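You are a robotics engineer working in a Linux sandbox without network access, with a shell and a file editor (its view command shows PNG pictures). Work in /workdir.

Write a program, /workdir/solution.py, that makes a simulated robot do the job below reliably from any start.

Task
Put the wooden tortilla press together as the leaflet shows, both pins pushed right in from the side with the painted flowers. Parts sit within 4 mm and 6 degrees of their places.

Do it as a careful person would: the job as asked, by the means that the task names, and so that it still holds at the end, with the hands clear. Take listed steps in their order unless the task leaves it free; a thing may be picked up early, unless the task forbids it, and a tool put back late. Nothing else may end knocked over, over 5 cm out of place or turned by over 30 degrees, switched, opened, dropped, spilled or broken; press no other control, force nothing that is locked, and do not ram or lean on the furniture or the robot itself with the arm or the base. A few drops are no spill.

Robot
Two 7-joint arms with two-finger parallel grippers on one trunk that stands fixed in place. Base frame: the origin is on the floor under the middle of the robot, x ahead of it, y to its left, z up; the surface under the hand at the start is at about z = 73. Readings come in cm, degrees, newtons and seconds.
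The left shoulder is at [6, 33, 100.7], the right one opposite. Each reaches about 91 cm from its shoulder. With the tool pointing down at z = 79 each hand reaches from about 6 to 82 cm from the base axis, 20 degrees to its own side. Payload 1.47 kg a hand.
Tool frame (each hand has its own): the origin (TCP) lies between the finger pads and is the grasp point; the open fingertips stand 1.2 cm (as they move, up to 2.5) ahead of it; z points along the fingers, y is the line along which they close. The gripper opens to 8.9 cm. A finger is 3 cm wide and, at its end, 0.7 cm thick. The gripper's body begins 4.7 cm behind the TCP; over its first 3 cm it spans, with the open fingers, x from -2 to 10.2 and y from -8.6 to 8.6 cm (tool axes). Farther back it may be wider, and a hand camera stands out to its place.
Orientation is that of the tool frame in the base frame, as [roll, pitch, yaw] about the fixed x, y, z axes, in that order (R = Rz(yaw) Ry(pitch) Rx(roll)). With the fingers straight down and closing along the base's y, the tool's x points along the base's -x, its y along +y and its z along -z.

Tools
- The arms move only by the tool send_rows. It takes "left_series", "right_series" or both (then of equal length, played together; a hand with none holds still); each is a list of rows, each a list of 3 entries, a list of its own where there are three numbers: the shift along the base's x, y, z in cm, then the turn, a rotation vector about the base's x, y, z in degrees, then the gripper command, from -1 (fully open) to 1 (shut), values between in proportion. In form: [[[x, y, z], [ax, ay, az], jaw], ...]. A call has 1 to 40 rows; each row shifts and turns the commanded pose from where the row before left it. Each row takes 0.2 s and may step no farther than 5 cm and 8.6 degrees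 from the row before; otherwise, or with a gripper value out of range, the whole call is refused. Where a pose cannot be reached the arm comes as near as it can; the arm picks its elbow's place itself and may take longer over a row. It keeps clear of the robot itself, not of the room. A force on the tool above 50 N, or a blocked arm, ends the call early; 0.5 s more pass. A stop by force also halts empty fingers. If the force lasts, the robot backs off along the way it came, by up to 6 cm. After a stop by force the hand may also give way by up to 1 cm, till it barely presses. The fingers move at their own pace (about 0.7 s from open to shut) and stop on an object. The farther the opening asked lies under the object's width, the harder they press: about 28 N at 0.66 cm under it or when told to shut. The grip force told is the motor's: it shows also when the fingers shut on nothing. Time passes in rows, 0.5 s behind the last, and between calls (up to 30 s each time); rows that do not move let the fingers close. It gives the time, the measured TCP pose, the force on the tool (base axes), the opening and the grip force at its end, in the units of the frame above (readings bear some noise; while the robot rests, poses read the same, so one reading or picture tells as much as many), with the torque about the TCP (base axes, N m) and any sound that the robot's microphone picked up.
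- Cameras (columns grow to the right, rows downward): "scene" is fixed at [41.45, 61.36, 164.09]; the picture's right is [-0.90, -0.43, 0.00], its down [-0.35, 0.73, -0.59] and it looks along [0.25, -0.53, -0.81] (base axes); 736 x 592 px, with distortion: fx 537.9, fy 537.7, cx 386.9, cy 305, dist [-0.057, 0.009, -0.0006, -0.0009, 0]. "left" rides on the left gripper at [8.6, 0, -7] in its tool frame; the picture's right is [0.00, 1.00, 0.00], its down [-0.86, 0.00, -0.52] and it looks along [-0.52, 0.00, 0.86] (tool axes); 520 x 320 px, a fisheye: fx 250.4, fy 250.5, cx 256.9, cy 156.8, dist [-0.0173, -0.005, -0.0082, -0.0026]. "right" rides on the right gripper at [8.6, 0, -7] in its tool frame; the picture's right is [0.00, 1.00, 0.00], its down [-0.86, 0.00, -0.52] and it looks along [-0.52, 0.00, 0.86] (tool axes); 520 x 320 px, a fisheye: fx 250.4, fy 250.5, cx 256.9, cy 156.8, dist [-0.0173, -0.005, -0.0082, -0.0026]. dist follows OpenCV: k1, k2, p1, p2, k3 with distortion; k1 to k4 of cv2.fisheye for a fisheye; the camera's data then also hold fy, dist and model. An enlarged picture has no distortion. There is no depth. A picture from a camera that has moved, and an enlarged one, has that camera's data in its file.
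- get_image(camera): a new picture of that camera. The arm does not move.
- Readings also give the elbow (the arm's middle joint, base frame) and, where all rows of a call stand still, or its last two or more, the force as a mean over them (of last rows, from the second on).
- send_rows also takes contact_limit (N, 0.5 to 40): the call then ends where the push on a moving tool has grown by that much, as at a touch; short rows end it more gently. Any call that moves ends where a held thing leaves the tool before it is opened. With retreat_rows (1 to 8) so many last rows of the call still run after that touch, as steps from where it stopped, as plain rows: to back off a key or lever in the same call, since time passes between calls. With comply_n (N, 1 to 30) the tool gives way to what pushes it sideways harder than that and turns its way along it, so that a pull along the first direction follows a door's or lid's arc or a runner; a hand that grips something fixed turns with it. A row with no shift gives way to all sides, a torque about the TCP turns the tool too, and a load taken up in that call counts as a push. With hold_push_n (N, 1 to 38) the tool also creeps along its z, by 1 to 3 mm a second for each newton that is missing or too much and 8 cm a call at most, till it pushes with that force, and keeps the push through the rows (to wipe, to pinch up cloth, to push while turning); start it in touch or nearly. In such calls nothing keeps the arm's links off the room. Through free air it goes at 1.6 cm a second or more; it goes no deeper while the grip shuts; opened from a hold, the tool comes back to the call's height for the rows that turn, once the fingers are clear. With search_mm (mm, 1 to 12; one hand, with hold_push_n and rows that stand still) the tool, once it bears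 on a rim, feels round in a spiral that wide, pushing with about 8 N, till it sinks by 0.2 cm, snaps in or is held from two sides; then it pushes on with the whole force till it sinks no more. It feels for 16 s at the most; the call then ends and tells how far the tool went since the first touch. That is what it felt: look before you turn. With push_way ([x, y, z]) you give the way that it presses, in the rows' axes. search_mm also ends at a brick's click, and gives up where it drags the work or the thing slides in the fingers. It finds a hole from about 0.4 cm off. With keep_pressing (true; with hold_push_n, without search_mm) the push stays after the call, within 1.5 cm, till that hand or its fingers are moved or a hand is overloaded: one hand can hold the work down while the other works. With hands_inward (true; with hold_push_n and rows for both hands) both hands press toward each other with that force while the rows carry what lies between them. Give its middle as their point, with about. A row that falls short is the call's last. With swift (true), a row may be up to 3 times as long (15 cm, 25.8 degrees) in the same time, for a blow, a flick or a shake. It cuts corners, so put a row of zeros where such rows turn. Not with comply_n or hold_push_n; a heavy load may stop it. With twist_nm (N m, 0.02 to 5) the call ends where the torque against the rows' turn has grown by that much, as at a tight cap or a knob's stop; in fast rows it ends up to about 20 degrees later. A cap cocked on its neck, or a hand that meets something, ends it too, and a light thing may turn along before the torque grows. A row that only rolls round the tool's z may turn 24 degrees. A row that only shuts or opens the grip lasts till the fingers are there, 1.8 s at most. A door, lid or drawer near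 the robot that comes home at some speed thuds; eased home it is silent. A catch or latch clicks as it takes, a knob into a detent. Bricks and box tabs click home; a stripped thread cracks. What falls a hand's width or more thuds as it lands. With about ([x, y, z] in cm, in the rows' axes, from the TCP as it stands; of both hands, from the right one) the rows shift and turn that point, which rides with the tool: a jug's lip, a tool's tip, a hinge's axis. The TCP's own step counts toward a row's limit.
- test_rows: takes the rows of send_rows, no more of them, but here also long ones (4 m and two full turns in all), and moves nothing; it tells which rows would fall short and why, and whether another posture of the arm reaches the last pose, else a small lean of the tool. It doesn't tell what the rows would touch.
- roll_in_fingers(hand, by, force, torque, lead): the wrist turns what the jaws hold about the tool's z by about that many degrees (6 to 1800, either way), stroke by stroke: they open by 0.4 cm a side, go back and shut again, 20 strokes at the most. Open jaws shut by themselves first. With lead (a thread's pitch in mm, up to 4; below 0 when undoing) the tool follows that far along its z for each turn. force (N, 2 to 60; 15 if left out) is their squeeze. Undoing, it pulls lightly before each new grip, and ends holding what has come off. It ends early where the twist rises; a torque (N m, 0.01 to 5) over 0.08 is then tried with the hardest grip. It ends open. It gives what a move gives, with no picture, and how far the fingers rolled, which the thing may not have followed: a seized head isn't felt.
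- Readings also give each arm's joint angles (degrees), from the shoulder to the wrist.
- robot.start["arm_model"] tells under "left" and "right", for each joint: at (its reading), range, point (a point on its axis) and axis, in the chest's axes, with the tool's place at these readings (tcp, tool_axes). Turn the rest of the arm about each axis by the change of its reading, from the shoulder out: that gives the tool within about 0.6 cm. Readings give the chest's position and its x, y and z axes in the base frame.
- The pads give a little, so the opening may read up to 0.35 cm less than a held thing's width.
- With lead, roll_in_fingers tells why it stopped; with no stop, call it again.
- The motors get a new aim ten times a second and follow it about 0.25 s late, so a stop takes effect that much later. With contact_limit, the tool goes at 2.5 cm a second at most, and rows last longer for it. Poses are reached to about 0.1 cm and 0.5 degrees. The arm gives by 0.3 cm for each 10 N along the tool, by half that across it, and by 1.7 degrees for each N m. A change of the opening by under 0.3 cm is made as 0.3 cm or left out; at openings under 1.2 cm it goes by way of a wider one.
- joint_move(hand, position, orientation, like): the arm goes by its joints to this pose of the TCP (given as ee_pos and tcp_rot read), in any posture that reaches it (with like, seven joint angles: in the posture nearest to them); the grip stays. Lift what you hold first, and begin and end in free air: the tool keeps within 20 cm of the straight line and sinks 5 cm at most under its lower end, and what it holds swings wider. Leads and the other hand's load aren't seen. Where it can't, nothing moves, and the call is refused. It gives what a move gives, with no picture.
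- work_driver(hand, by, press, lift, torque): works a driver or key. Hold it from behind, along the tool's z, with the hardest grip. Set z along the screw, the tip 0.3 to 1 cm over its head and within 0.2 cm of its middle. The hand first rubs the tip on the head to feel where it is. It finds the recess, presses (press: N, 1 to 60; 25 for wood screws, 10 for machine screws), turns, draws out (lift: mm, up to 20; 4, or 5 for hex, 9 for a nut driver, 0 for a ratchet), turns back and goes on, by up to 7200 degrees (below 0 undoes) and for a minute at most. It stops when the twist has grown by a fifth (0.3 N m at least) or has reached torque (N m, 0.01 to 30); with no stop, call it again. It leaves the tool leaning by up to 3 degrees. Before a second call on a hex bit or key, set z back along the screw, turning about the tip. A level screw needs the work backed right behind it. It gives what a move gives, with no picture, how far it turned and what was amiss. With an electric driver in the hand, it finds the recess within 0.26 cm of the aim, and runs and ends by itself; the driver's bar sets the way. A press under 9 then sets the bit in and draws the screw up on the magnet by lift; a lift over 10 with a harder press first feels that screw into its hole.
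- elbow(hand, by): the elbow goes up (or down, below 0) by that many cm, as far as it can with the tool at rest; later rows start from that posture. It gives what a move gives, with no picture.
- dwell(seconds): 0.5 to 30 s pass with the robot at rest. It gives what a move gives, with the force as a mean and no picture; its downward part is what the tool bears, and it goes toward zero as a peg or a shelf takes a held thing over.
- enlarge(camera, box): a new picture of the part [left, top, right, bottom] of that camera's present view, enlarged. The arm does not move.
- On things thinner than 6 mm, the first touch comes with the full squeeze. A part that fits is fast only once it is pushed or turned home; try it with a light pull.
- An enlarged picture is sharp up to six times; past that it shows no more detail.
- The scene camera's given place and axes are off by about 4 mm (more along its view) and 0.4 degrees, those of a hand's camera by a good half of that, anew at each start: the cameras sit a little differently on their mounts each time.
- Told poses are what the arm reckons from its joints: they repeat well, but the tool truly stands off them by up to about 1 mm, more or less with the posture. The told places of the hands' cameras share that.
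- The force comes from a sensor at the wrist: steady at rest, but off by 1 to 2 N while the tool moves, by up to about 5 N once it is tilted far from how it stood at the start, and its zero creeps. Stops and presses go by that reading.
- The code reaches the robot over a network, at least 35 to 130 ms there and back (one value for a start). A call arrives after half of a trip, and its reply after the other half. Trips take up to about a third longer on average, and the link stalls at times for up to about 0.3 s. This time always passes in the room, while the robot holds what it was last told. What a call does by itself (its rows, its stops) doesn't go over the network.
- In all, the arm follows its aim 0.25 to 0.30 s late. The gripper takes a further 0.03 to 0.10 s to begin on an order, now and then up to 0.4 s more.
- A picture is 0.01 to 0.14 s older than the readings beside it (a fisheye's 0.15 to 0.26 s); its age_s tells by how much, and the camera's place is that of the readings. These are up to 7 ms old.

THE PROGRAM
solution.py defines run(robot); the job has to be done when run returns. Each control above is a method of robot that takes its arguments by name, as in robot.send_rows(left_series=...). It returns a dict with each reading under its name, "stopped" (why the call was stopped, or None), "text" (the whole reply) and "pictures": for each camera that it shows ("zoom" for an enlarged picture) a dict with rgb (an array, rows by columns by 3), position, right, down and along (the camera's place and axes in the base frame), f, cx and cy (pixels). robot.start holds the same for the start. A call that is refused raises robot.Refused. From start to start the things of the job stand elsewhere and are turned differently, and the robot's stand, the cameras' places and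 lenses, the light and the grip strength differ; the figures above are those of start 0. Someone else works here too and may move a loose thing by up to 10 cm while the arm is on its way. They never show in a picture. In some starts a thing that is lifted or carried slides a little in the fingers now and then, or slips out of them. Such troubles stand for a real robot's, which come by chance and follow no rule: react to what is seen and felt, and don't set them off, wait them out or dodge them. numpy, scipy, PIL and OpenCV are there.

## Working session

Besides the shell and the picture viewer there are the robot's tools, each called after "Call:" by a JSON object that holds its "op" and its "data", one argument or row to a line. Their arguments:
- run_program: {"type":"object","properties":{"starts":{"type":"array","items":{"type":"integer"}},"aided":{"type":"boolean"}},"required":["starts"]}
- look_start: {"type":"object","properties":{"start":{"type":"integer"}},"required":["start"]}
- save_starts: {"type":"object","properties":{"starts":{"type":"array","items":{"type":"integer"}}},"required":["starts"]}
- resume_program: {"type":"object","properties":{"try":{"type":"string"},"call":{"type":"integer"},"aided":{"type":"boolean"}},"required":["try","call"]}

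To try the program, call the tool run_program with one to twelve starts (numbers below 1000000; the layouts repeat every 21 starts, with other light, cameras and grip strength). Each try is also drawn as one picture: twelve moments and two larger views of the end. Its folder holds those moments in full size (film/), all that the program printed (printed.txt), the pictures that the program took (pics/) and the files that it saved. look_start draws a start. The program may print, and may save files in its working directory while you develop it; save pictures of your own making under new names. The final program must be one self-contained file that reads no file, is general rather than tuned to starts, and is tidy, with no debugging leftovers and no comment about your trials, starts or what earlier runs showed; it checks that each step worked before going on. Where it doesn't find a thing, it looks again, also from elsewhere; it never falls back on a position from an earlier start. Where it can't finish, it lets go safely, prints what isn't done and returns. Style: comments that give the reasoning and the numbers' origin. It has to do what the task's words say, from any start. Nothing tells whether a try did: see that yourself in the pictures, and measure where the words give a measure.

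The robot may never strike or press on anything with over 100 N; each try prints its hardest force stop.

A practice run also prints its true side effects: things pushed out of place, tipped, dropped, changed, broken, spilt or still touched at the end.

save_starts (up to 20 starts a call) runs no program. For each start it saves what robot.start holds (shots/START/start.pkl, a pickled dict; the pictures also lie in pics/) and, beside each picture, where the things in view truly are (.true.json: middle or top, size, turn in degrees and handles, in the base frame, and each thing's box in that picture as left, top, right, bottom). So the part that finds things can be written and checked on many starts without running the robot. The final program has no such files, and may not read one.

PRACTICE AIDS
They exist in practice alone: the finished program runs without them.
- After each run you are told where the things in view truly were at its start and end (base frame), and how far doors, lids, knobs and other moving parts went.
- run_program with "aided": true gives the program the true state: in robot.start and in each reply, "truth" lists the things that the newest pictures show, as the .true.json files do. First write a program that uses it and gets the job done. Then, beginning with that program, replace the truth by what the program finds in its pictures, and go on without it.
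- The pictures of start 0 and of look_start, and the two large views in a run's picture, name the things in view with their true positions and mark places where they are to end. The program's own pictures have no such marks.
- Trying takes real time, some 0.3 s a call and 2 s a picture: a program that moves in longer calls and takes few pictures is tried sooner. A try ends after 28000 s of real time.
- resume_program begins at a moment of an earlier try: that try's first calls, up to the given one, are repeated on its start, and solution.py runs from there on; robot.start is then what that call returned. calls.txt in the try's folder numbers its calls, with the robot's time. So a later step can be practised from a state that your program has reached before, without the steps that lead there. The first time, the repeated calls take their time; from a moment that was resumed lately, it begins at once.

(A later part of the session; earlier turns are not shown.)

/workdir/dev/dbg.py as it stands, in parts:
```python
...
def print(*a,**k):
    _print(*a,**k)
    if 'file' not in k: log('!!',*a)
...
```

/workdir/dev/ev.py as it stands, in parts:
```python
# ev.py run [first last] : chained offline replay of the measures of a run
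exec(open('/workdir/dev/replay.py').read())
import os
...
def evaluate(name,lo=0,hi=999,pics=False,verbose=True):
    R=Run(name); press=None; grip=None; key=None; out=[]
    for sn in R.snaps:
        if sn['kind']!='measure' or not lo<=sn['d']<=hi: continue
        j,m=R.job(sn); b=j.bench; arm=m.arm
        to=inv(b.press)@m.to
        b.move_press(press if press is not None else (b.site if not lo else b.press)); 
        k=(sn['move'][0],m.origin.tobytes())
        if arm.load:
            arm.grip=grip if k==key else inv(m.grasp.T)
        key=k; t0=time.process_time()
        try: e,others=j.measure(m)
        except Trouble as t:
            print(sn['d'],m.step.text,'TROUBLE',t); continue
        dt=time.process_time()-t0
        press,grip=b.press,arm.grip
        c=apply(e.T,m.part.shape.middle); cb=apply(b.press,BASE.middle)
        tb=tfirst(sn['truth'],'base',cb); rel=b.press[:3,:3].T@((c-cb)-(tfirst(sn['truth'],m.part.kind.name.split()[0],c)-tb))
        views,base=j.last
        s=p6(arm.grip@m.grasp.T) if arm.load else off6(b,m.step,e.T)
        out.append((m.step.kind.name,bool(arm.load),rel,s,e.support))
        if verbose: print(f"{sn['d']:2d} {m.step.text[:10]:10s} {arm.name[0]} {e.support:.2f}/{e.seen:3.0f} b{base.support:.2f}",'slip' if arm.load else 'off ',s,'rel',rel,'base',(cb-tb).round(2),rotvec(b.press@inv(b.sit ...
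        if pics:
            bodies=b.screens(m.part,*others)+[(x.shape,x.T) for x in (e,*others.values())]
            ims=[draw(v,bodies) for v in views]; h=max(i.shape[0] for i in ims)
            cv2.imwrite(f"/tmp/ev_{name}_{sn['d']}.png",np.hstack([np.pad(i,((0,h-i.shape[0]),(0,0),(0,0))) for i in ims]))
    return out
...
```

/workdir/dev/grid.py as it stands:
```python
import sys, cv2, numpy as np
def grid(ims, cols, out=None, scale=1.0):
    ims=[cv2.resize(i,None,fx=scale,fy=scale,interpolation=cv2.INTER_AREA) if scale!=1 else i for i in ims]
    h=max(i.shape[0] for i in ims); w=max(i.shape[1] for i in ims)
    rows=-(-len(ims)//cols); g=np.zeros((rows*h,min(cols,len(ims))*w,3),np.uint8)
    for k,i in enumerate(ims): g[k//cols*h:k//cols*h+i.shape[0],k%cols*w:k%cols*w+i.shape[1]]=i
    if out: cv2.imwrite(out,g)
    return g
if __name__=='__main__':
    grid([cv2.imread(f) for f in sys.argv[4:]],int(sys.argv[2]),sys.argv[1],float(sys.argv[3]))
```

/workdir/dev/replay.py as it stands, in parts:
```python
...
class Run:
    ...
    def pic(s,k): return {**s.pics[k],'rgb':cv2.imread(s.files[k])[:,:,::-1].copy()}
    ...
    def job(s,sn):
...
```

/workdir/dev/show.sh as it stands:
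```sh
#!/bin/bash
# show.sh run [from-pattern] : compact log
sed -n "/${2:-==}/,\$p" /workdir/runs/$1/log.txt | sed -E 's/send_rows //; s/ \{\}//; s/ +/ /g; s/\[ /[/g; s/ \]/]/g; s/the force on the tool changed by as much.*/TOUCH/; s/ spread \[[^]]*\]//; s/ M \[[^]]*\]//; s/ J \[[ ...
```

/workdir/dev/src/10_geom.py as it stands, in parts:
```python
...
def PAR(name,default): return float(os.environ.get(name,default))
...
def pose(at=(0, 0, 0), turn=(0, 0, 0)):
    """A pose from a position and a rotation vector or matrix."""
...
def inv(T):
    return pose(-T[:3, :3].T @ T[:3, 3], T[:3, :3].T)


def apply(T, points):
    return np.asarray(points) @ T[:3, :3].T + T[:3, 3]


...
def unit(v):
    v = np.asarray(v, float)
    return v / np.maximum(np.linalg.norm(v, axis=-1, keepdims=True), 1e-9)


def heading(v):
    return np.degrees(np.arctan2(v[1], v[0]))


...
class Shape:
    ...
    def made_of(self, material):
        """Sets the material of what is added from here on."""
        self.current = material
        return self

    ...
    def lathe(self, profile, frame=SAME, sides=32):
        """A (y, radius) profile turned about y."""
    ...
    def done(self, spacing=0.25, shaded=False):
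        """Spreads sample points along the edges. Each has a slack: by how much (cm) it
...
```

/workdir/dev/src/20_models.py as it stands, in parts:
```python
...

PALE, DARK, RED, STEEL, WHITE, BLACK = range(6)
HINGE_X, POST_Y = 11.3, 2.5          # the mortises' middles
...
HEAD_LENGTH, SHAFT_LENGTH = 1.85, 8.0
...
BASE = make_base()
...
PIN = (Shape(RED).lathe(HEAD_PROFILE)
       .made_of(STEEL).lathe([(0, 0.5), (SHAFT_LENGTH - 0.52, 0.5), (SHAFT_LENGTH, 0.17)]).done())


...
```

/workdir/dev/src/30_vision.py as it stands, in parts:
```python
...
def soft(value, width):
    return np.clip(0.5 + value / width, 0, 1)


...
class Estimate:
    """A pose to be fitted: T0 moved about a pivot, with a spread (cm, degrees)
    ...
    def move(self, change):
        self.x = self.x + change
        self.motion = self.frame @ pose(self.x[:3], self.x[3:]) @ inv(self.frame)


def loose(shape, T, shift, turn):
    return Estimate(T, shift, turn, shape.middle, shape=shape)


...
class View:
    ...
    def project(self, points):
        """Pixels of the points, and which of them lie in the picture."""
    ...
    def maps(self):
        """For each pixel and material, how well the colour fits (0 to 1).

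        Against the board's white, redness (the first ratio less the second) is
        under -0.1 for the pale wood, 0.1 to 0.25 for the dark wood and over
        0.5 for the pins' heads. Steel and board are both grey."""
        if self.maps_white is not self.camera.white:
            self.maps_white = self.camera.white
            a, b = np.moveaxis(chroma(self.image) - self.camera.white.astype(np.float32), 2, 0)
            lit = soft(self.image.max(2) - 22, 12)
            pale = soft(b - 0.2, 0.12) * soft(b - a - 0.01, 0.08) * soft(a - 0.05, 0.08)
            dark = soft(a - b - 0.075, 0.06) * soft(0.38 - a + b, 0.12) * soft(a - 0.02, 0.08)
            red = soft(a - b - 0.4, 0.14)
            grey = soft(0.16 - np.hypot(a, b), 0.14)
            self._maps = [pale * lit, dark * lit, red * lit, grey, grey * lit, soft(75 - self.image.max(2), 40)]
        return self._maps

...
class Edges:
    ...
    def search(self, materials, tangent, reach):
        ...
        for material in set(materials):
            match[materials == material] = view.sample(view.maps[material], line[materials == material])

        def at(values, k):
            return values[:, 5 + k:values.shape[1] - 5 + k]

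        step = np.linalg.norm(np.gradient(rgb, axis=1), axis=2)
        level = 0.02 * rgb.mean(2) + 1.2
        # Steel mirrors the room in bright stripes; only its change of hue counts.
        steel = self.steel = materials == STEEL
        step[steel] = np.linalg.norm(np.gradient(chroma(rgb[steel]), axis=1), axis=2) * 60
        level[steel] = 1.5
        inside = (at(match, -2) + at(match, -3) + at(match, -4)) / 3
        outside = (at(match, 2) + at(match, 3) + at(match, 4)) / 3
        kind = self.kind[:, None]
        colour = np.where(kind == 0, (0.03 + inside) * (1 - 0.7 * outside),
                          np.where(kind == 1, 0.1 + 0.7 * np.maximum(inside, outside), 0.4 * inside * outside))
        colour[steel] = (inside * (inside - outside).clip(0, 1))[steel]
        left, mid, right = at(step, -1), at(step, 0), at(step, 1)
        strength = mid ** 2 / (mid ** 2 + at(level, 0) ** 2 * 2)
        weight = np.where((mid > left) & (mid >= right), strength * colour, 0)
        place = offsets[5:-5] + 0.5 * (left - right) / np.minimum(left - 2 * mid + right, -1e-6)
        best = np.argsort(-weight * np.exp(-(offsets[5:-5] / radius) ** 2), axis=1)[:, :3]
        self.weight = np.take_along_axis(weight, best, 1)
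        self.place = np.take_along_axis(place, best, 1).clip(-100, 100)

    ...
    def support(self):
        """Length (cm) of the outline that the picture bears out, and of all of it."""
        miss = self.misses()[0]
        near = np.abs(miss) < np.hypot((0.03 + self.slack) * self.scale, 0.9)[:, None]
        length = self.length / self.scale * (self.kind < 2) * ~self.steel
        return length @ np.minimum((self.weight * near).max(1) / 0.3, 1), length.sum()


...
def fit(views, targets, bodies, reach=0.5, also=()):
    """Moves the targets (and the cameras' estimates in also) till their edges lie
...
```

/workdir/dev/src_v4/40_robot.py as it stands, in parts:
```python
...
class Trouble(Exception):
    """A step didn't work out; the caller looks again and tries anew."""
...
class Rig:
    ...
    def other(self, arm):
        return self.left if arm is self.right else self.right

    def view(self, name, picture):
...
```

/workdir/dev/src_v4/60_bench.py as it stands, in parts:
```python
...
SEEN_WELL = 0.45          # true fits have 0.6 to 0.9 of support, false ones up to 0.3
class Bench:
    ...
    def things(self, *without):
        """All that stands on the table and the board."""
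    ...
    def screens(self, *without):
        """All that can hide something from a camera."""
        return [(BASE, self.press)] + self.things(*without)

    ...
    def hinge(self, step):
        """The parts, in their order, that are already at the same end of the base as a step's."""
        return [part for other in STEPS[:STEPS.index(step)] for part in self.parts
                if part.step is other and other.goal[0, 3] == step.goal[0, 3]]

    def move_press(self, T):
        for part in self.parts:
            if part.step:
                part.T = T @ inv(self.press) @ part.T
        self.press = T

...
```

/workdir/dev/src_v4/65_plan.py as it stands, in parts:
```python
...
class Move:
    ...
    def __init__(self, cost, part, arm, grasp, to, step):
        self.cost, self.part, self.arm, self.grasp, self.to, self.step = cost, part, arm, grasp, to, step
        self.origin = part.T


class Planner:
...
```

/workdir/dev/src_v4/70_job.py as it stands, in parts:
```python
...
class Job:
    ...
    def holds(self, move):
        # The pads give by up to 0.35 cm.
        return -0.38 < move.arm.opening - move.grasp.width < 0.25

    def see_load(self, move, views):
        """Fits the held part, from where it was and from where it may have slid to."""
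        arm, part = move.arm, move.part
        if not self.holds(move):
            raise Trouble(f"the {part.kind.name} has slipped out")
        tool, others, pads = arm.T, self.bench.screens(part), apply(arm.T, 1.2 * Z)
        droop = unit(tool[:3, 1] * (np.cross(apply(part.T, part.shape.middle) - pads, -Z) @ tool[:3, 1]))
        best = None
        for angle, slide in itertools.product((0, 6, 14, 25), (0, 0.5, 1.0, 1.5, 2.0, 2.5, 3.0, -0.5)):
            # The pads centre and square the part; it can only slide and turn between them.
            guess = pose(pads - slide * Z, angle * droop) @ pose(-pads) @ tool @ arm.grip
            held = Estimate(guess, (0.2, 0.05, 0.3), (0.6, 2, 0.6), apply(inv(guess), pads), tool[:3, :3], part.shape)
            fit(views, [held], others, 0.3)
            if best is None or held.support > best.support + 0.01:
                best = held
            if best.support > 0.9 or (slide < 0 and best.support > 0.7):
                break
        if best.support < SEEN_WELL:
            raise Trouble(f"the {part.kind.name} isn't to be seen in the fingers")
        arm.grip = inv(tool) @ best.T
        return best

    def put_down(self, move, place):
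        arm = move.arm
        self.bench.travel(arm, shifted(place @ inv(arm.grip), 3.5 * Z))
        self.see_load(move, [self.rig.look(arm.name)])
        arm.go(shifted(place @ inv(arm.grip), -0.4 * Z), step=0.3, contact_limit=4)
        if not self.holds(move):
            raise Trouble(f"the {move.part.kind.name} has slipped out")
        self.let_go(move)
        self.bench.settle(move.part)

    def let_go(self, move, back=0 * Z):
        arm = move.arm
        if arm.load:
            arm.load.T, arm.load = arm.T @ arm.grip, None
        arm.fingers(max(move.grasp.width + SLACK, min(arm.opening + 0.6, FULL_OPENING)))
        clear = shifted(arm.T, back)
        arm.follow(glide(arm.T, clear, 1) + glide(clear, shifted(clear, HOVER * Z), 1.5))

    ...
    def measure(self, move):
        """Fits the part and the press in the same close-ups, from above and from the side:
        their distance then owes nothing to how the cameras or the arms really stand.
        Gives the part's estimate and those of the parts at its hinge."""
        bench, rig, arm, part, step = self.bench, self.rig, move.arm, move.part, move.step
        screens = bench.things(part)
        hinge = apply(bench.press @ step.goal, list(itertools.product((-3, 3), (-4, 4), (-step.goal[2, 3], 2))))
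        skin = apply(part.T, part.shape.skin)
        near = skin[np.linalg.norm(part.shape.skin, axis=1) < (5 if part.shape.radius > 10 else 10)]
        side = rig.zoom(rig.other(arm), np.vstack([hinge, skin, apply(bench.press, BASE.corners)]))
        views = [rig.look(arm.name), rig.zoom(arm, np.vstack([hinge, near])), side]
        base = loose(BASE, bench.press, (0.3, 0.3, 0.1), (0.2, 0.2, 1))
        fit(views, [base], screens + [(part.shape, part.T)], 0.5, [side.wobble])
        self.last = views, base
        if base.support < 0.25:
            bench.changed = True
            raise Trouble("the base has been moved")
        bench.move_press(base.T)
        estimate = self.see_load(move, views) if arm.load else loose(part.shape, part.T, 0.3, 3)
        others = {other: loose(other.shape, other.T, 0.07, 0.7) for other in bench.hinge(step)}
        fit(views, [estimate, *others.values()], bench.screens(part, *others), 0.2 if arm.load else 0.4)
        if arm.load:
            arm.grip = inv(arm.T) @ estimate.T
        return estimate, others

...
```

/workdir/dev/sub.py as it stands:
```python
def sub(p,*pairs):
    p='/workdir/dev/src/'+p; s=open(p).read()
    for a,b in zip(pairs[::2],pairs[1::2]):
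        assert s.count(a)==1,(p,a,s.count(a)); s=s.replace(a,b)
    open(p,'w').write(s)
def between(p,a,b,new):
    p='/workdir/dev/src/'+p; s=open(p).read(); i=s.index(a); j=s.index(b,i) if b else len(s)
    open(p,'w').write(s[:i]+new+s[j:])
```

View /tmp/a.png

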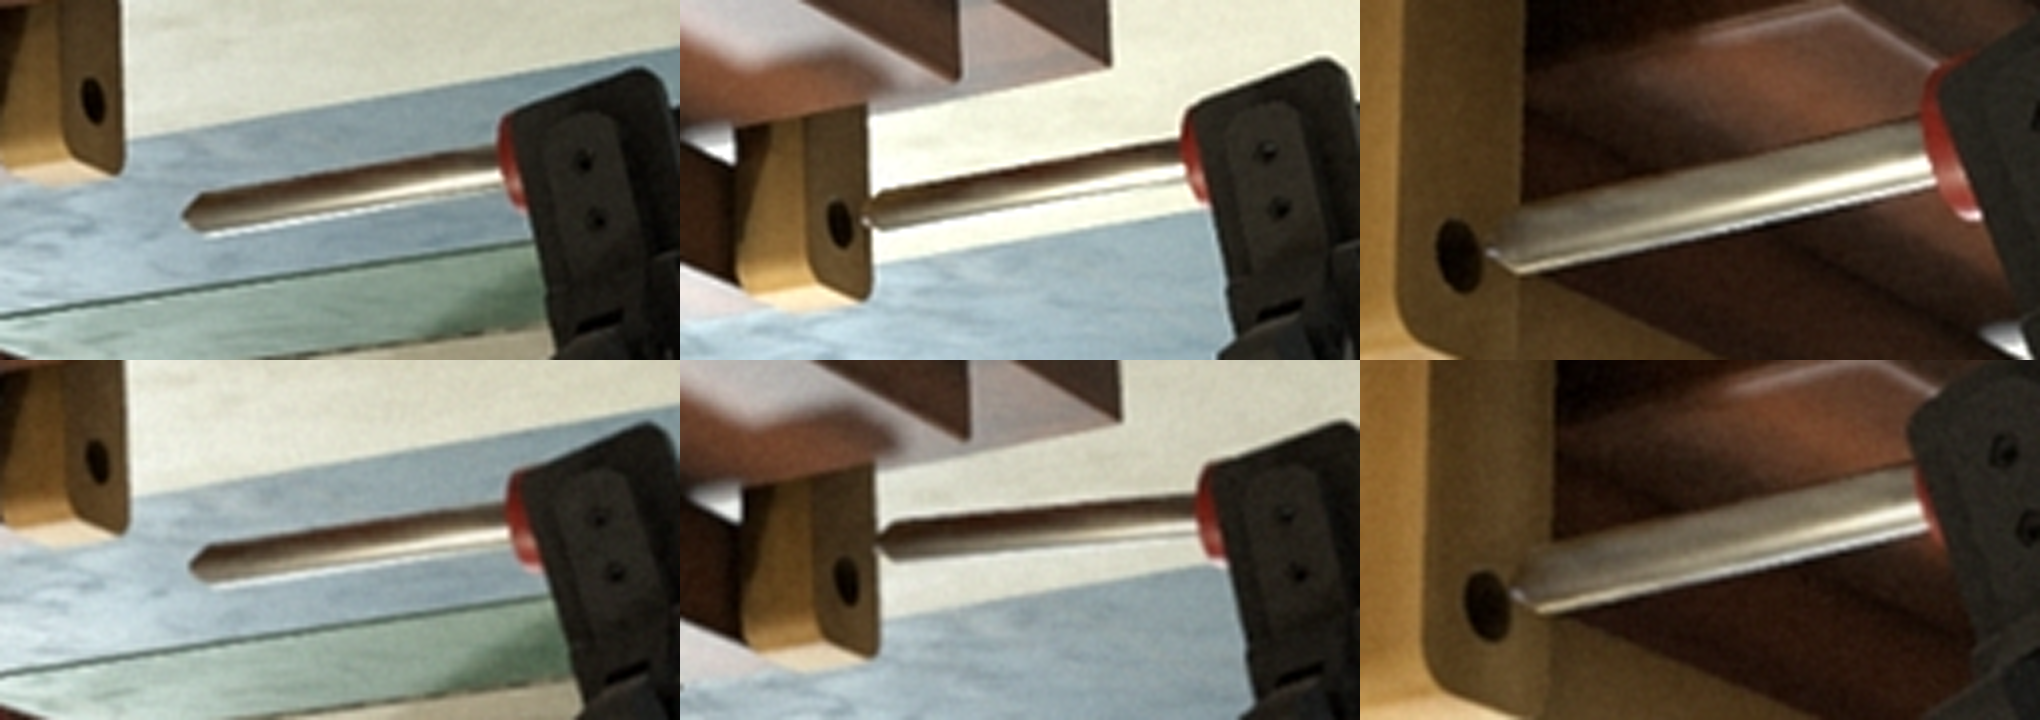

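```bash
cd /workdir && cat > /tmp/p.py <<'E'
import sys; sys.path.insert(0,'/workdir/dev')
from sub import *
between('30_vision.py','        # Steel mirrors the room in bright stripes','        left, mid, right','''        inside, outside = (sum(at(match, k * side) for k in (2, 3, 4)) / 3 for side in (-1, 1))
        kind = self.kind[:, None]
        colour = np.where(kind == 0, (0.03 + inside) * (1 - 0.7 * outside),
                          np.where(kind == 1, 0.1 + 0.7 * np.maximum(inside, outside), 0.4 * inside * outside))
        # The shaft's sides mirror the room, so they may have any colour. Of its
        # stripes, the outline is the last one before the calm background.
        calm = soft(0.5 - (at(step, 3) + at(step, 4) + at(step, 5)) / (3 * at(step, 0) + 1e-6), 0.8)
        colour[materials == MIRROR] = ((1 - PAR('gg',0.9) * inside * outside) * calm)[materials == MIRROR]
        colour[materials == STEEL] = (inside * (inside - outside).clip(0, 1))[materials == STEEL]
''')
sub('30_vision.py','* (self.kind < 2) * ~self.steel','* (self.kind < 2)',
'''[pale * lit, dark * lit, red * lit, grey, grey * lit, soft(75 - self.image.max(2), 40)]''','''[pale * lit, dark * lit, red * lit, grey * soft(self.image.max(2) - PAR('dark',60), 30), grey * lit, soft(75 - self.image.max(2), 40), grey]''')
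sub('20_models.py','PALE, DARK, RED, STEEL, WHITE, BLACK = range(6)','PALE, DARK, RED, STEEL, WHITE, BLACK, MIRROR = range(7)',
'''       .made_of(STEEL).lathe([(0, 0.5), (SHAFT_LENGTH - 0.52, 0.5), (SHAFT_LENGTH, 0.17)]).done())''',
'''       .made_of(STEEL).lathe([(0, 0.5), (SHAFT_LENGTH - 0.52, 0.5), (SHAFT_LENGTH, 0.17)]).done())
PIN.materials[(PIN.materials == STEEL) & (PIN.points[:, 1] < SHAFT_LENGTH - 0.53)] = MIRROR''')
between('70_job.py','    def see_load','    def put_down','''    def see_load(self, move, views):
        """Fits the held part as it was taken, and if that won't do, as it may have slid."""
        arm, part = move.arm, move.part
        if not self.holds(move):
            raise Trouble(f"the {part.kind.name} has slipped out")
        tool, others, pads = arm.T, self.bench.screens(part), apply(arm.T, 1.2 * Z)
        droop = unit(tool[:3, 1] * (np.cross(apply(part.T, part.shape.middle) - pads, -Z) @ tool[:3, 1]))

        def fitted(guess, slide, turn):
            # The pads centre and square the part; it can only slide and turn between them.
            held = Estimate(guess, (slide, 0.12, slide), (0.4, turn, 0.4), apply(inv(guess), pads), tool[:3, :3], part.shape)
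            fit(views, [held], others, 0.3)
            return held

        best = unmoved = fitted(tool @ move.taken, 0.15, 0.7)
        for angle, slide in itertools.product((0, 6, 14, 25), (0, 0.5, 1.0, 1.5, 2.0, 2.5, 3.0, -0.5)):
            if best.support > PAR('enough',0.85):
                break
            held = fitted(pose(pads - slide * Z, angle * droop) @ pose(-pads) @ tool @ move.taken, 0.3, 3)
            if held.support > max(best.support + 0.01, unmoved.support + 0.07):
                best = held
            if slide < 0 and best.support > 0.7:
                break
        if best.support < SEEN_WELL:
            raise Trouble(f"the {part.kind.name} isn't to be seen in the fingers")
        arm.grip = inv(tool) @ best.T
        if best is not unmoved:
            move.taken = arm.grip
        return best

''')
sub('65_plan.py','        self.origin = part.T\n','''        self.origin = part.T
        self.taken = inv(grasp.T)         # the part in the tool frame, until it's seen to have slid
''')
between('70_job.py','        base = loose(BASE, bench.press, (0.3','        if arm.load:\n            arm.grip = inv(arm.T) @ estimate.T','''        # The base can slide and turn on the board, but not rise or tip.
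        bench.move_press(pose([*bench.press[:2, 3], bench.site[2, 3]], Z * heading(bench.press[:3, 0])))
        base = loose(BASE, bench.press, (0.4, 0.4, 0.12), (0.15, 0.15, 1.5))
        others = {other: Estimate(other.T, 0.05, 0.6, shape=other.shape, carrier=base) for other in bench.hinge(step)}
        fit(views, [base, *others.values()], bench.things(*others), 0.5, [side.wobble])
        self.last = views, base
        if base.support < 0.25:
            bench.changed = True
            raise Trouble("the base has been moved")
        bench.move_press(base.T)
        estimate = self.see_load(move, views) if arm.load else loose(part.shape, part.T, 0.3, 3)
        fit(views, [estimate, base, *others.values()], bench.things(part, *others), 0.1 if arm.load else 0.4, [side.wobble])
        bench.move_press(base.T)
''')
sub('70_job.py','        screens = bench.things(part)\n','')
s=open('/workdir/dev/ev.py').read()
s=s.replace("arm.grip=grip if k==key else inv(m.grasp.T)","arm.grip,m.taken=grip if k==key else (inv(m.grasp.T),)*2").replace("press,grip=b.press,arm.grip","press,grip=b.press,(arm.grip,m.taken)")
open('/workdir/dev/ev.py','w').write(s)
E
python3 /tmp/p.py; export OMP_NUM_THREADS=1 OPENBLAS_NUM_THREADS=1; (python3 dev/ev.py 017_start5 > /tmp/e5.txt 2>&1 &  python3 dev/ev.py 017_start3 > /tmp/e3.txt 2>&1; wait); grep -v "short  \|tall p \|tall  " /tmp/e5.txt | cut -c1-200; cat /tmp/e3.txt | cut -c1-200
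```

```text
20 near short r 0.88/ 41 b0.88 slip [-0.13 -0.19 -0.01  0.04  0.04  0.01] rel [-0.02  0.01  0.12] base [ 0.19 -0.03  0.04] [-0.1 -0.1  0. ] 1.0 0.4s
21 near short r 0.90/ 41 b0.87 slip [-0.17 -0.18  0.02  0.04  0.07 -0.07] rel [ 0.02 -0.01 -0.  ] base [ 0.22 -0.01  0.08] [-0.1 -0.1  0.1] 0.9 0.4s
22 near short r 0.90/ 41 b0.88 slip [-0.14 -0.19  0.04  0.06  0.02 -0.05] rel [-0.04 -0.    0.05] base [ 0.21 -0.02  0.05] [-0.1 -0.1  0.1] 0.9 0.4s
23 near short r 0.98/ 38 b0.85 off  [-0.02 -0.02  0.04  0.12  0.02 -0.13] rel [-0.01  0.04  0.09] base [ 0.2  -0.01  0.06] [-0.2 -0.1  0.1] 1.0 0.4s
25 plate      l 0.73/161 b0.57 slip [ 0.16 -0.14  0.01  0.11  0.26  0.01] rel [-0.04 -0.02 -0.04] base [-0.13 -0.08  0.09] [-0.1 -0.1  0.2] 0.6 0.9 0.9s
26 plate      l 0.74/190 b0.71 slip [ 0.2  -0.14 -0.02  0.03  0.17 -0.07] rel [-0.11 -0.01  0.05] base [-0.15 -0.08  0.1 ] [-0.1 -0.1  0.2] 0.7 0.6 1.0s
27 plate      l 0.73/220 b0.79 off  [ 0.1  -0.01 -0.02 -0.05 -0.15  0.04] rel [-0.05 -0.01 -0.  ] base [-0.12 -0.08  0.11] [-0.2 -0.1  0.1] 0.8 0.9 0.5s
32 plate's pi l 0.82/ 41 b0.69 slip [ 0.09 -0.01  0.02 -0.11 -0.57 -0.67] rel [0.01 0.06 0.09] base [-0.04 -0.01  0.09] [-0.1 -0.2  0.1] 0.4 0.7 0.6 0.8s
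33 plate's pi l 0.74/ 41 b0.66 slip [ 0.05 -0.01  0.01 -0.1  -0.59 -0.63] rel [-0.    0.11  0.02] base [-0.05  0.01  0.14] [-0.1 -0.2  0.1] 0.2 0.8 0.6 0.8s
34 plate's pi l 0.76/ 41 b0.65 slip [ 0.06 -0.01  0.03 -0.1  -0.47 -0.56] rel [ 0.04  0.08 -0.02] base [-0.05  0.01  0.12] [-0.1 -0.2  0.1] 0.2 0.8 0.6 0.8s
35 plate's pi l 0.73/ 41 b0.64 slip [ 0.07 -0.    0.03 -0.11 -0.54 -0.56] rel [ 0.02  0.16 -0.02] base [-0.06  0.01  0.14] [-0.1 -0.2  0.1] 0.2 0.8 0.6 0.8s
36 plate's pi l 0.85/ 29 b0.67 off  [-0.   -1.45 -0.08 -0.01  0.09  0.95] rel [-0.02  0.05 -0.07] base [-0.03  0.02  0.08] [-0.1 -0.1 -2.8] 0.5 0.6 0.6 0.6s
37 plate's pi l 0.77/ 19 b0.71 off  [ 0.   -0.21 -0.01  0.47  0.02  0.24] rel [-0.03  0.02  0.1 ] base [-0.03 -0.03  0.16] [-0.2 -0.1 -3. ] 0.1 0.6 0.6 0.6s
59 lever      r 0.91/ 81 b0.66 slip [ 0.02 -0.18 -0.03 -0.03  0.46 -0.26] rel [0.08 0.1  0.05] base [ 0.11 -0.01  0.02] [-0.2 -0.1 -3. ] 0.9 1.0 0.5s
60 lever      r 0.93/ 83 b0.70 slip [ 0.01 -0.17 -0.04 -0.05  0.46 -0.3 ] rel [ 0.02  0.08 -0.01] base [0.13 0.01 0.03] [-0.2 -0.1 -3. ] 1.0 1.0 0.5s
61 lever      r 0.92/ 84 b0.66 slip [ 0.02 -0.19  0.02 -0.06  0.44 -0.29] rel [0.06 0.05 0.05] base [ 0.13  0.01 -0.01] [-0.2 -0.1 -3. ] 1.0 1.0 0.5s
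62 lever      r 0.95/113 b0.73 off  [-0.07  0.01  0.04  0.07  0.03 -0.35] rel [0.01 0.01 0.04] base [0.12 0.02 0.04] [-0.1 -0.1 -3. ] 0.9 0.9 0.5s
64 lever's pi l 0.77/ 35 b0.67 slip [-0.   -0.02 -0.04 -0.14 -0.03 -0.41] rel [0.05 0.24 0.11] base [-0.16  0.02  0.07] [-0.2 -0.2 -2.9] 0.9 0.7 0.7 0.8s
65 lever's pi l 0.81/ 35 b0.63 slip [-0.    0.02 -0.07 -0.15 -0.1  -0.4 ] rel [0.   0.22 0.05] base [-0.16  0.03  0.09] [-0.2 -0.3 -2.8] 0.9 0.7 0.7 0.9s
66 lever's pi l 0.79/ 35 b0.66 slip [-0.02 -0.04 -0.06 -0.13 -0.02 -0.37] rel [-0.03  0.21  0.07] base [-0.14  0.01  0.1 ] [-0.2 -0.2 -2.9] 0.9 0.7 0.7 0.8s
70 lever's pi l 0.79/ 35 b0.65 slip [ 0.03 -0.02 -0.02 -0.07 -0.11 -0.2 ] rel [-0.04  0.2   0.03] base [-0.17  0.01  0.09] [-0.2 -0.2 -2.9] 0.8 0.7 0.7 0.9s
71 lever's pi l 0.84/ 35 b0.66 slip [-0.04 -0.   -0.03 -0.06  0.03 -0.16] rel [-0.    0.21  0.05] base [-0.14  0.05  0.1 ] [-0.2 -0.2 -2.9] 0.9 0.8 0.7 0.8s
75 lever's pi l 0.80/ 34 b0.68 slip [ 0.06 -0.06 -0.11  0.19  0.1   0.5 ] rel [-0.02  0.12  0.07] base [-0.14  0.01  0.09] [-0.2 -0.2 -2.9] 0.9 0.7 0.7 0.8s
76 lever's pi l 0.80/ 35 b0.65 slip [ 0.   -0.03 -0.1   0.2   0.21  0.54] rel [0.04 0.21 0.05] base [-0.14  0.02  0.11] [-0.2 -0.3 -2.9] 1.0 0.8 0.7 0.8s
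80 lever's pi l 0.76/ 35 b0.67 slip [-0.04 -0.   -0.1  -0.02  0.01 -0.05] rel [0.02 0.2  0.09] base [-0.14  0.    0.08] [-0.2 -0.3 -2.9] 0.9 0.7 0.7 0.8s
81 lever's pi l 0.84/ 35 b0.65 slip [-0.03 -0.01 -0.13 -0.01  0.04 -0.04] rel [0.01 0.17 0.04] base [-0.13  0.02  0.11] [-0.2 -0.2 -2.8] 0.9 0.8 0.7 0.8s
82 lever's pi l 0.88/ 25 b0.53 off  [-0.04 -0.23 -0.06 -0.04  0.16 -0.12] rel [ 0.02  0.14 -0.05] base [-0.09  0.03  0.13] [-0.2 -0.1 -2.8] 0.9 0.8 0.8 0.6s
short post held 16 rel mean [-0.03 -0.03 -0.06] sd [0.03 0.03 0.08] rot rms [0.17 0.25 0.09] sup min 0.88
short post free 2 rel mean [-0.07  0.02  0.11] sd [0.06 0.02 0.02] rot rms [0.09 0.02 0.23] sup min 0.92
tall post  held 15 rel mean [0.04 0.09 0.03] sd [0.04 0.03 0.08] rot rms [0.27 0.27 0.05] sup min 0.88
tall post  free 2 rel mean [-0.01  0.04  0.05] sd [0.   0.02 0.01] rot rms [0.12 0.23 0.44] sup min 0.93
plate      held 2 rel mean [-0.07 -0.01  0.01] sd [0.03 0.01 0.04] rot rms [0.08 0.22 0.05] sup min 0.73
plate      free 1 rel mean [-0.05 -0.01 -0.  ] sd [0. 0. 0.] rot rms [0.05 0.15 0.04] sup min 0.73
lever      held 3 rel mean [0.06 0.07 0.03] sd [0.02 0.02 0.03] rot rms [0.05 0.45 0.29] sup min 0.91
lever      free 1 rel mean [0.01 0.01 0.04] sd [0. 0. 0.] rot rms [0.07 0.03 0.35] sup min 0.95
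pin        held 13 rel mean [0.01 0.17 0.05] sd [0.03 0.06 0.04] rot rms [0.12 0.31 0.44] sup min 0.73
pin        free 3 rel mean [-0.01  0.07 -0.01] sd [0.02 0.05 0.08] rot rms [0.27 0.1  0.57] sup min 0.77
 4 far short  r 0.92/ 54 b0.92 slip [-0.01 -0.07  0.33  0.03 -0.01 -0.03] rel [-0.04  0.04  0.1 ] base [ 0.07 -0.07 -0.04] [-0.1 -0.1 -0.1]  0.3s
 5 far short  r 0.89/ 48 b0.91 slip [-0.   -0.    0.26  0.03 -0.01 -0.06] rel [-0.02  0.03  0.06] base [ 0.04 -0.07  0.03] [-0.  -0.1 -0. ]  0.3s
 6 far short  r 0.97/ 46 b0.90 off  [-0.02  0.02  0.04  0.34  0.05 -0.46] rel [-0.03  0.03  0.06] base [ 0.08 -0.07  0.  ] [-0.2 -0.1 -0.1]  0.3s
17 near short l 0.90/ 40 b0.71 slip [ 0.01  0.07 -0.03  0.06  0.02  0.  ] rel [-0.04 -0.05 -0.05] base [-0.02  0.06 -0.01] [ 0.  -0.1  0.1] 0.9 0.4s
18 near short l 0.89/ 32 b0.78 slip [ 0.03  0.06  0.06  0.07 -0.3  -0.01] rel [-0.06 -0.04 -0.08] base [-0.    0.08 -0.  ] [ 0.  -0.   0.1] 0.9 0.4s
19 near short l 0.89/ 41 b0.79 slip [ 0.03  0.08 -0.03  0.02  0.14 -0.03] rel [ 0.01 -0.03  0.  ] base [-0.01  0.04 -0.02] [ 0.  -0.   0.1] 0.9 0.4s
20 near short l 0.89/ 41 b0.76 slip [ 0.02  0.08 -0.07  0.05  0.17 -0.04] rel [ 0.02 -0.03 -0.01] base [ 0.01  0.05 -0.  ] [ 0.  -0.1  0.2] 0.8 0.4s
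21 near short l 0.91/ 37 b0.76 off  [-0.01 -0.01  0.05 -0.11 -0.58  0.2 ] rel [ 0.03 -0.05  0.11] base [0.02 0.01 0.01] [-0.  -0.1  0.2] 0.9 0.4s
23 plate      l 0.74/167 b0.66 slip [-0.02 -0.15  0.25 -0.33  2.63  0.03] rel [-0.04 -0.05 -0.03] base [-0.05 -0.06  0.06] [-0.1 -0.2  0.1] 0.8 0.9 0.9s
24 plate      l 0.78/195 b0.71 slip [-0.04 -0.18  0.29 -0.38  2.55  0.01] rel [ 0.01 -0.08 -0.05] base [-0.08 -0.05  0.04] [-0.1 -0.2  0.1] 1.0 0.5 1.0s
25 plate      l 0.76/194 b0.75 slip [-0.01 -0.17  0.27 -0.33  2.61 -0.06] rel [-0.01 -0.05  0.04] base [-0.06 -0.03  0.04] [-0.1 -0.2  0.1] 0.8 0.5 0.9s
26 plate      l 0.73/220 b0.84 off  [-0.04  0.05  0.01  0.13 -0.09 -0.18] rel [ 0.03 -0.08  0.03] base [-0.08 -0.07 -0.01] [ 0.  -0.2  0.1] 0.7 0.9 0.5s
28 plate's pi l 0.84/ 40 b0.71 slip [ 0.07 -0.03 -0.11 -0.15 -0.65 -0.62] rel [-0.01  0.04  0.06] base [ 0.01 -0.01  0.08] [ 0.  -0.3  0.1] 0.4 0.7 0.6 0.8s
29 plate's pi l 0.76/ 39 b0.65 slip [ 0.01  0.   -0.07 -0.14 -0.48 -0.54] rel [-0.02  0.05  0.03] base [-0.01 -0.03  0.06] [ 0.1 -0.3  0.1] 0.2 0.7 0.6 0.9s
30 plate's pi l 0.76/ 39 b0.65 slip [-0.02 -0.   -0.07 -0.15 -0.43 -0.52] rel [ 0.07  0.11 -0.03] base [0.01 0.04 0.07] [ 0.  -0.2  0.1] 0.1 0.7 0.6 0.9s
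31 plate's pi l 0.70/ 40 b0.67 slip [ 0.02 -0.02 -0.12 -0.14 -0.55 -0.54] rel [0.03 0.07 0.05] base [-0.02  0.01  0.07] [ 0.1 -0.2  0.1] 0.2 0.7 0.5 0.9s
32 plate's pi l 0.84/ 26 b0.69 off  [-0.03 -0.29 -0.01  0.59  0.12 -0.29] rel [-0.03 -0.04  0.09] base [ 0.04 -0.07  0.05] [-0.2 -0.1  0.1] 0.5 0.6 0.6 0.6s
33 plate's pi l 0.83/ 26 b0.73 off  [-0.06 -0.17 -0.02  0.6  -0.3   0.27] rel [-0.08 -0.01  0.11] base [ 0.01 -0.05  0.01] [-0.  -0.1 -0. ] 0.1 0.4 0.6 0.6s
35 far tall p r 0.91/ 46 b0.80 slip [ 0.14 -0.11 -0.04  0.29 -0.27 -0.08] rel [0.11 0.09 0.07] base [ 0.01  0.04 -0.06] [ 0.  -0.1  0.1]  0.3s
36 far tall p r 0.92/ 41 b0.76 slip [ 0.17 -0.15 -0.12  0.28 -0.19 -0.15] rel [0.07 0.03 0.06] base [ 0.05  0.01 -0.03] [ 0.  -0.1  0. ]  0.3s
37 far tall p r 0.92/ 41 b0.77 slip [ 0.13 -0.16 -0.05  0.26 -0.24 -0.13] rel [0.07 0.08 0.04] base [ 0.06  0.03 -0.05] [ 0.  -0.2  0. ]  0.3s
38 far tall p r 0.92/ 42 b0.77 slip [ 0.18 -0.14 -0.09  0.25 -0.25 -0.16] rel [0.05 0.02 0.1 ] base [ 0.05  0.02 -0.04] [ 0.  -0.1  0. ]  0.3s
39 far tall p r 0.92/ 43 b0.79 slip [ 0.16 -0.11 -0.08 -0.12  0.14 -0.07] rel [0.09 0.08 0.15] base [ 0.01  0.04 -0.07] [ 0.  -0.1  0. ]  0.3s
40 far tall p r 0.93/ 42 b0.77 slip [ 0.19 -0.1  -0.08 -0.19  0.18 -0.07] rel [0.12 0.11 0.09] base [ 0.    0.04 -0.06] [ 0.  -0.1  0. ]  0.3s
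41 far tall p r 0.99/ 41 b0.78 off  [ 0.03 -0.01  0.08 -0.15 -0.54  0.67] rel [0.06 0.02 0.08] base [-0.01  0.09 -0.06] [-0.  -0.1  0. ]  0.3s
42 far tall p r 0.99/ 40 b0.78 off  [ 0.04  0.    0.08 -0.13 -0.54  0.46] rel [0.07 0.02 0.08] base [ 0.01  0.06 -0.06] [-0.1 -0.1  0. ]  0.3s
43 far tall p r 0.95/ 40 b0.65 off  [ 0.01  0.    0.08 -0.18 -0.12  0.32] rel [ 0.03 -0.06  0.08] base [ 0.08  0.01 -0.02] [-0.  -0.2 -0.3]  0.3s
45 far tall p r 0.92/ 46 b0.79 slip [-0.09 -0.14  0.18 -0.57  0.29  0.16] rel [0.2  0.11 0.24] base [ 0.03  0.03 -0.07] [ 0.  -0.2  0.1]  0.3s
46 far tall p r 0.92/ 42 b0.73 slip [-0.08 -0.15  0.16 -0.52  0.15  0.12] rel [0.19 0.03 0.13] base [ 0.04  0.03 -0.01] [ 0.1 -0.2  0.1]  0.3s
47 far tall p r 0.98/ 41 b0.78 off  [ 0.05  0.03  0.07 -0.13 -0.46  0.31] rel [0.08 0.06 0.07] base [ 0.    0.04 -0.08] [-0.  -0.1  0. ]  0.3s
49 near tall  r 0.98/ 48 b0.71 slip [-0.11  0.1  -0.04  0.33  0.09 -0.04] rel [-0.02 -0.02  0.03] base [ 0.07 -0.02 -0.02] [-0.1 -0.1 -0. ] 1.0 0.4s
50 near tall  r 0.98/ 45 b0.67 slip [-0.09  0.09 -0.07  0.34  0.12 -0.07] rel [-0.03 -0.02  0.09] base [ 0.09 -0.02 -0.02] [-0.1 -0.1 -0.1] 0.9 0.4s
51 near tall  r 0.96/ 46 b0.64 off  [-0.01 -0.    0.06  0.33 -0.35  0.15] rel [0.01 0.05 0.07] base [ 0.08 -0.03 -0.04] [-0.1 -0.1  0. ] 1.0 0.4s
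53 lever      r 0.90/ 80 b0.77 slip [-0.02 -0.13 -0.03  0.11 -0.08  0.06] rel [0.07 0.02 0.09] base [ 0.05 -0.01 -0.06] [-0.1  0.   0. ] 1.0 1.0 0.5s
54 lever      r 0.91/ 82 b0.79 slip [-0.03 -0.13 -0.04  0.14 -0.07  0.07] rel [-0.    0.04  0.03] base [ 0.07  0.01 -0.05] [-0.1 -0.   0. ] 1.0 1.0 0.5s
55 lever      r 0.95/108 b0.75 off  [0.02 0.06 0.03 0.13 0.03 0.08] rel [-0.01  0.06  0.04] base [ 0.07 -0.   -0.05] [-0.1 -0.  -0. ] 1.0 1.0 0.5s
57 lever's pi l 0.78/ 35 b0.72 slip [ 0.05 -0.03 -0.29 -0.01 -0.31 -0.04] rel [0.06 0.12 0.01] base [ 0.03 -0.04  0.2 ] [-0.1 -0.3  0. ] 0.9 0.7 0.6 0.8s
58 lever's pi l 0.85/ 35 b0.65 slip [ 0.08  0.01 -0.25 -0.05 -0.25 -0.12] rel [0.   0.14 0.07] base [ 0.03 -0.07  0.19] [-0.1 -0.3  0. ] 0.7 0.6 0.6 0.9s
59 lever's pi l 0.86/ 34 b0.66 slip [ 0.1  -0.02 -0.27 -0.04 -0.3  -0.12] rel [-0.    0.11  0.05] base [ 0.02 -0.04  0.21] [-0.1 -0.3  0. ] 0.8 0.7 0.7 0.6s
60 lever's pi l 0.88/ 25 b0.53 off  [ 0.06 -0.16 -0.04 -0.2  -0.07 -0.39] rel [-0.02  0.05  0.06] base [-0.05 -0.07  0.23] [-0.1 -0.2  0.1] 0.8 0.7 0.6 0.7s
short post held 6 rel mean [-0.02 -0.01  0.  ] sd [0.03 0.03 0.06] rot rms [0.04 0.15 0.03] sup min 0.89
short post free 2 rel mean [-0.   -0.01  0.08] sd [0.03 0.04 0.02] rot rms [0.25 0.41 0.35] sup min 0.91
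tall post  held 10 rel mean [0.08 0.05 0.1 ] sd [0.07 0.05 0.06] rot rms [0.34 0.2  0.11] sup min 0.91
tall post  free 5 rel mean [0.05 0.02 0.07] sd [0.02 0.04 0.  ] rot rms [0.2  0.43 0.42] sup min 0.95
plate      held 3 rel mean [-0.01 -0.06 -0.01] sd [0.02 0.02 0.04] rot rms [0.35 2.6  0.04] sup min 0.74
plate      free 1 rel mean [ 0.03 -0.08  0.03] sd [0. 0. 0.] rot rms [0.13 0.09 0.18] sup min 0.73
lever      held 2 rel mean [0.03 0.03 0.06] sd [0.03 0.01 0.03] rot rms [0.13 0.07 0.06] sup min 0.90
lever      free 1 rel mean [-0.01  0.06  0.04] sd [0. 0. 0.] rot rms [0.13 0.03 0.08] sup min 0.95
pin        held 7 rel mean [0.02 0.09 0.04] sd [0.03 0.04 0.03] rot rms [0.11 0.45 0.43] sup min 0.70
pin        free 3 rel mean [-0.04  0.    0.09] sd [0.02 0.04 0.02] rot rms [0.5  0.19 0.32] sup min 0.83
```

```bash
cd /workdir && export OMP_NUM_THREADS=1 OPENBLAS_NUM_THREADS=1; python3 dev/ev.py 017_start3 32 33 >/dev/null;  python3 dev/ev.py 017_start3 60 60 > /dev/null; cat > /tmp/a.py <<'E'
exec(open('/workdir/dev/replay.py').read())
rows=[]
for name,ds in (('017_start5',(37,82)),('017_start3',(32,33,60))):
    R=Run(name); ims=[]
    for sn in R.snaps:
        if sn['kind']=='measure' and sn['d'] in ds:
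            j,m=R.job(sn); col=[]
            for k,arm in ((0,j.rig.other(m.arm)),(2,m.arm)):
                v=j.rig.view(arm.name,R.pic(sn['npic']+k))
                c=v.project(apply(j.bench.press@m.step.goal,[[0,0,0]]))[0][0].astype(int); h=40 if k==0 else 80
                im=np.pad(v.picture['rgb'][:,:,::-1],((100,100),(100,100),(0,0)))[c[1]+100-h:c[1]+100+h,c[0]+100-h:c[0]+100+h]
                col.append(cv2.resize(im,(400,400),interpolation=cv2.INTER_CUBIC))
            rows.append(np.vstack(col))
            print(name,sn['d'],[(t['name'],t['centre']) for t in sn['truth'] if 'pin' in t['name'] or 'base' in t['name']][:3])
cv2.imwrite('/tmp/a.png',np.hstack(rows))
E
python3 /tmp/a.py
```

```text
017_start5 37 [('press pin', [66.5, 11.0, 80.6]), ('press pin', [54.1, -27.3, 75.6]), ('wooden press base', [66.5, -0.3, 75.6])]
017_start5 82 [('press pin', [66.5, 11.0, 80.6]), ('press pin', [65.3, -11.5, 83.4]), ('wooden press base', [66.5, -0.3, 75.6])]
017_start3 32 [('press pin', [65.1, 11.1, 80.6]), ('press pin', [54.1, -27.3, 75.6]), ('wooden press base', [65.7, -0.2, 75.6])]
017_start3 33 [('press pin', [65.2, 11.1, 80.6]), ('press pin', [54.1, -27.3, 75.6]), ('wooden press base', [65.7, -0.2, 75.6])]
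017_start3 60 [('press pin', [65.2, 11.1, 80.6]), ('press pin', [65.2, -11.6, 83.3]), ('wooden press base', [65.7, -0.2, 75.6])]
```

View /tmp/a.png

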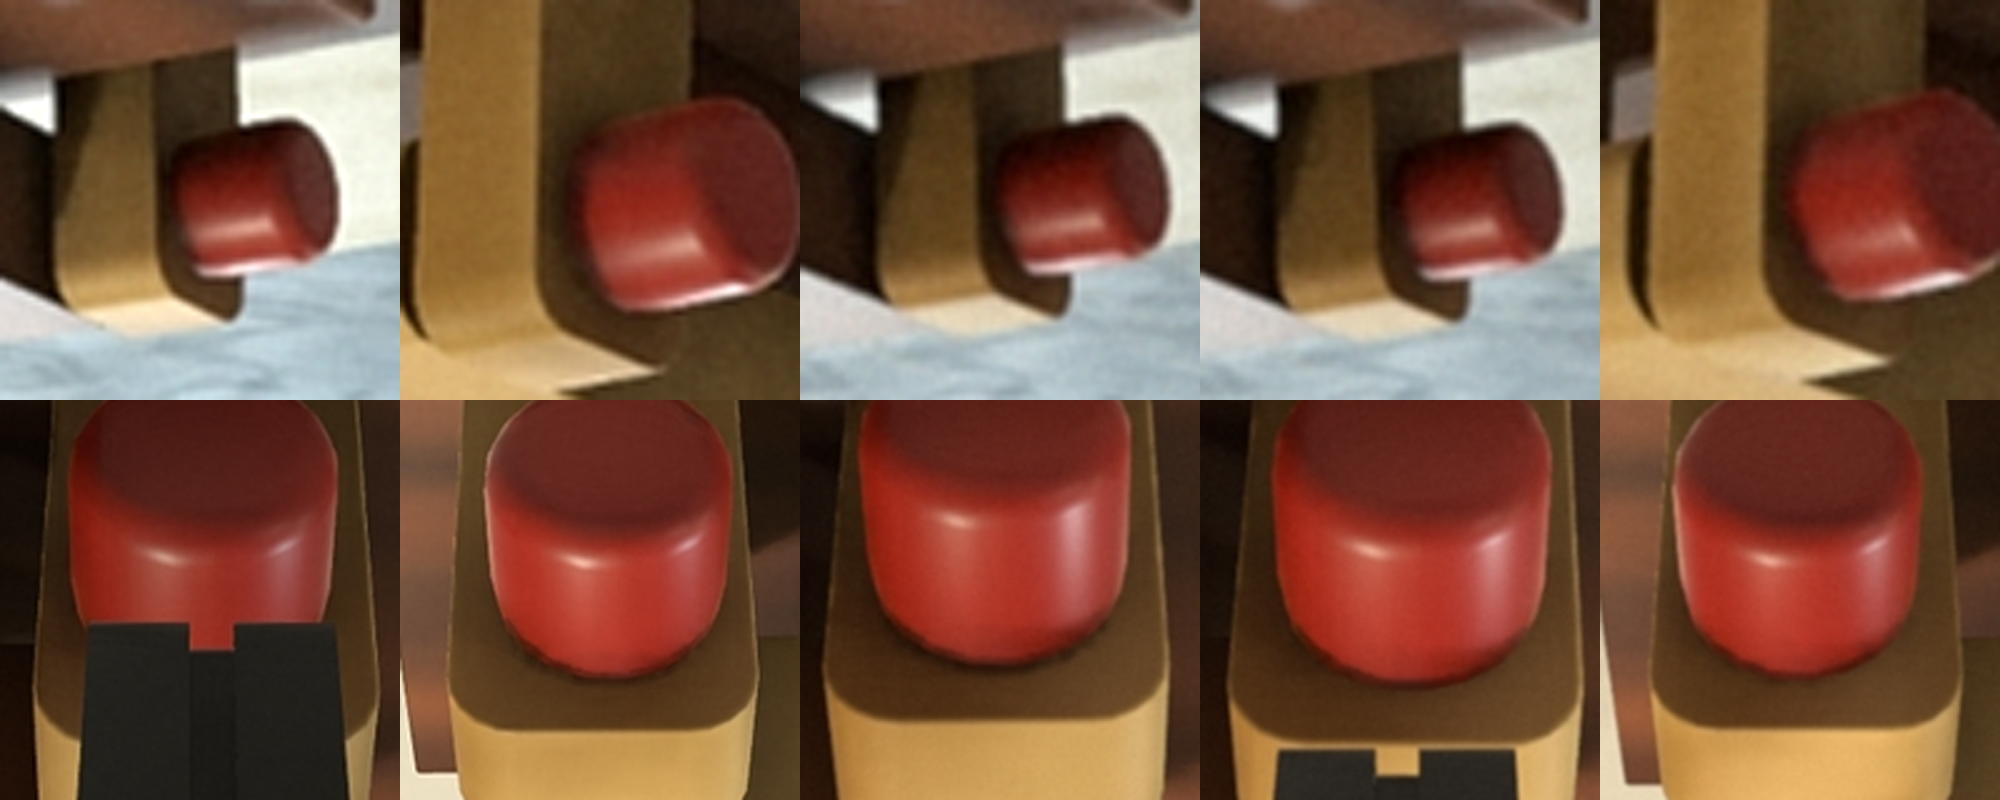

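```bash
cd /workdir && dev/show.sh 017_start5 "== plate: " 200 | grep "confirm\|!!\|==" | head; ls runs/017_start5/d02[6-9]* runs/017_start5/d031*; python3 dev/grid.py /tmp/a.png 1 1 runs/017_start5/d028_conf.jpg runs/017_start5/d031_conf.jpg
```

```text
== plate: plate left cost 0.7 w3.0 from [56.77 26.23 77.38] to [65.83 11.09 80.75] final tilt 0
 confirm d024_conf.jpg [('pl', 0.87, 80), ('pi', 0.97, 8), ('ta', 0.91, 23), ('ta', 0.93, 23), ('le', 0.94, 58), ('pi', 1.0, 8)]
== plate's pin: pin left cost 1.1 w2.3 from [51.19 -20.33 75.7] to [62.09 11.02 80.76] final tilt 10
 confirm d028_conf.jpg [('pi', 0.85, 8), ('ta', 0.91, 23), ('ta', 0.91, 29), ('le', 0.29, 57), ('pi', 0.96, 8)]
!! Trying again: a part has been moved.
 confirm d029_conf.jpg [('pi', 0.95, 39), ('ta', 0.94, 147), ('ta', 0.91, 144), ('le', 0.29, 57), ('pi', 0.96, 35)]
== survey 2 base [65.56 -0.27 77.39] -89.7 d030_surv.jpg
== plate's pin: pin left cost 1.1 w2.3 from [51.19 -20.33 75.7] to [62.09 11.02 80.76] final tilt 10
 confirm d031_conf.jpg [('pi', 0.84, 8), ('ta', 0.93, 23), ('ta', 0.92, 29), ('le', 0.36, 52), ('pi', 0.96, 8)]
== far tall post: tall post right cost 0.4 w1.8 from [76.68 -32.62 82.58] to [68.42 -11.72 83.61] final tilt 10
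runs/017_start5/d026_meas.jpg
runs/017_start5/d027_meas.jpg
runs/017_start5/d028_conf.jpg
runs/017_start5/d029_conf.jpg
runs/017_start5/d031_conf.jpg
```

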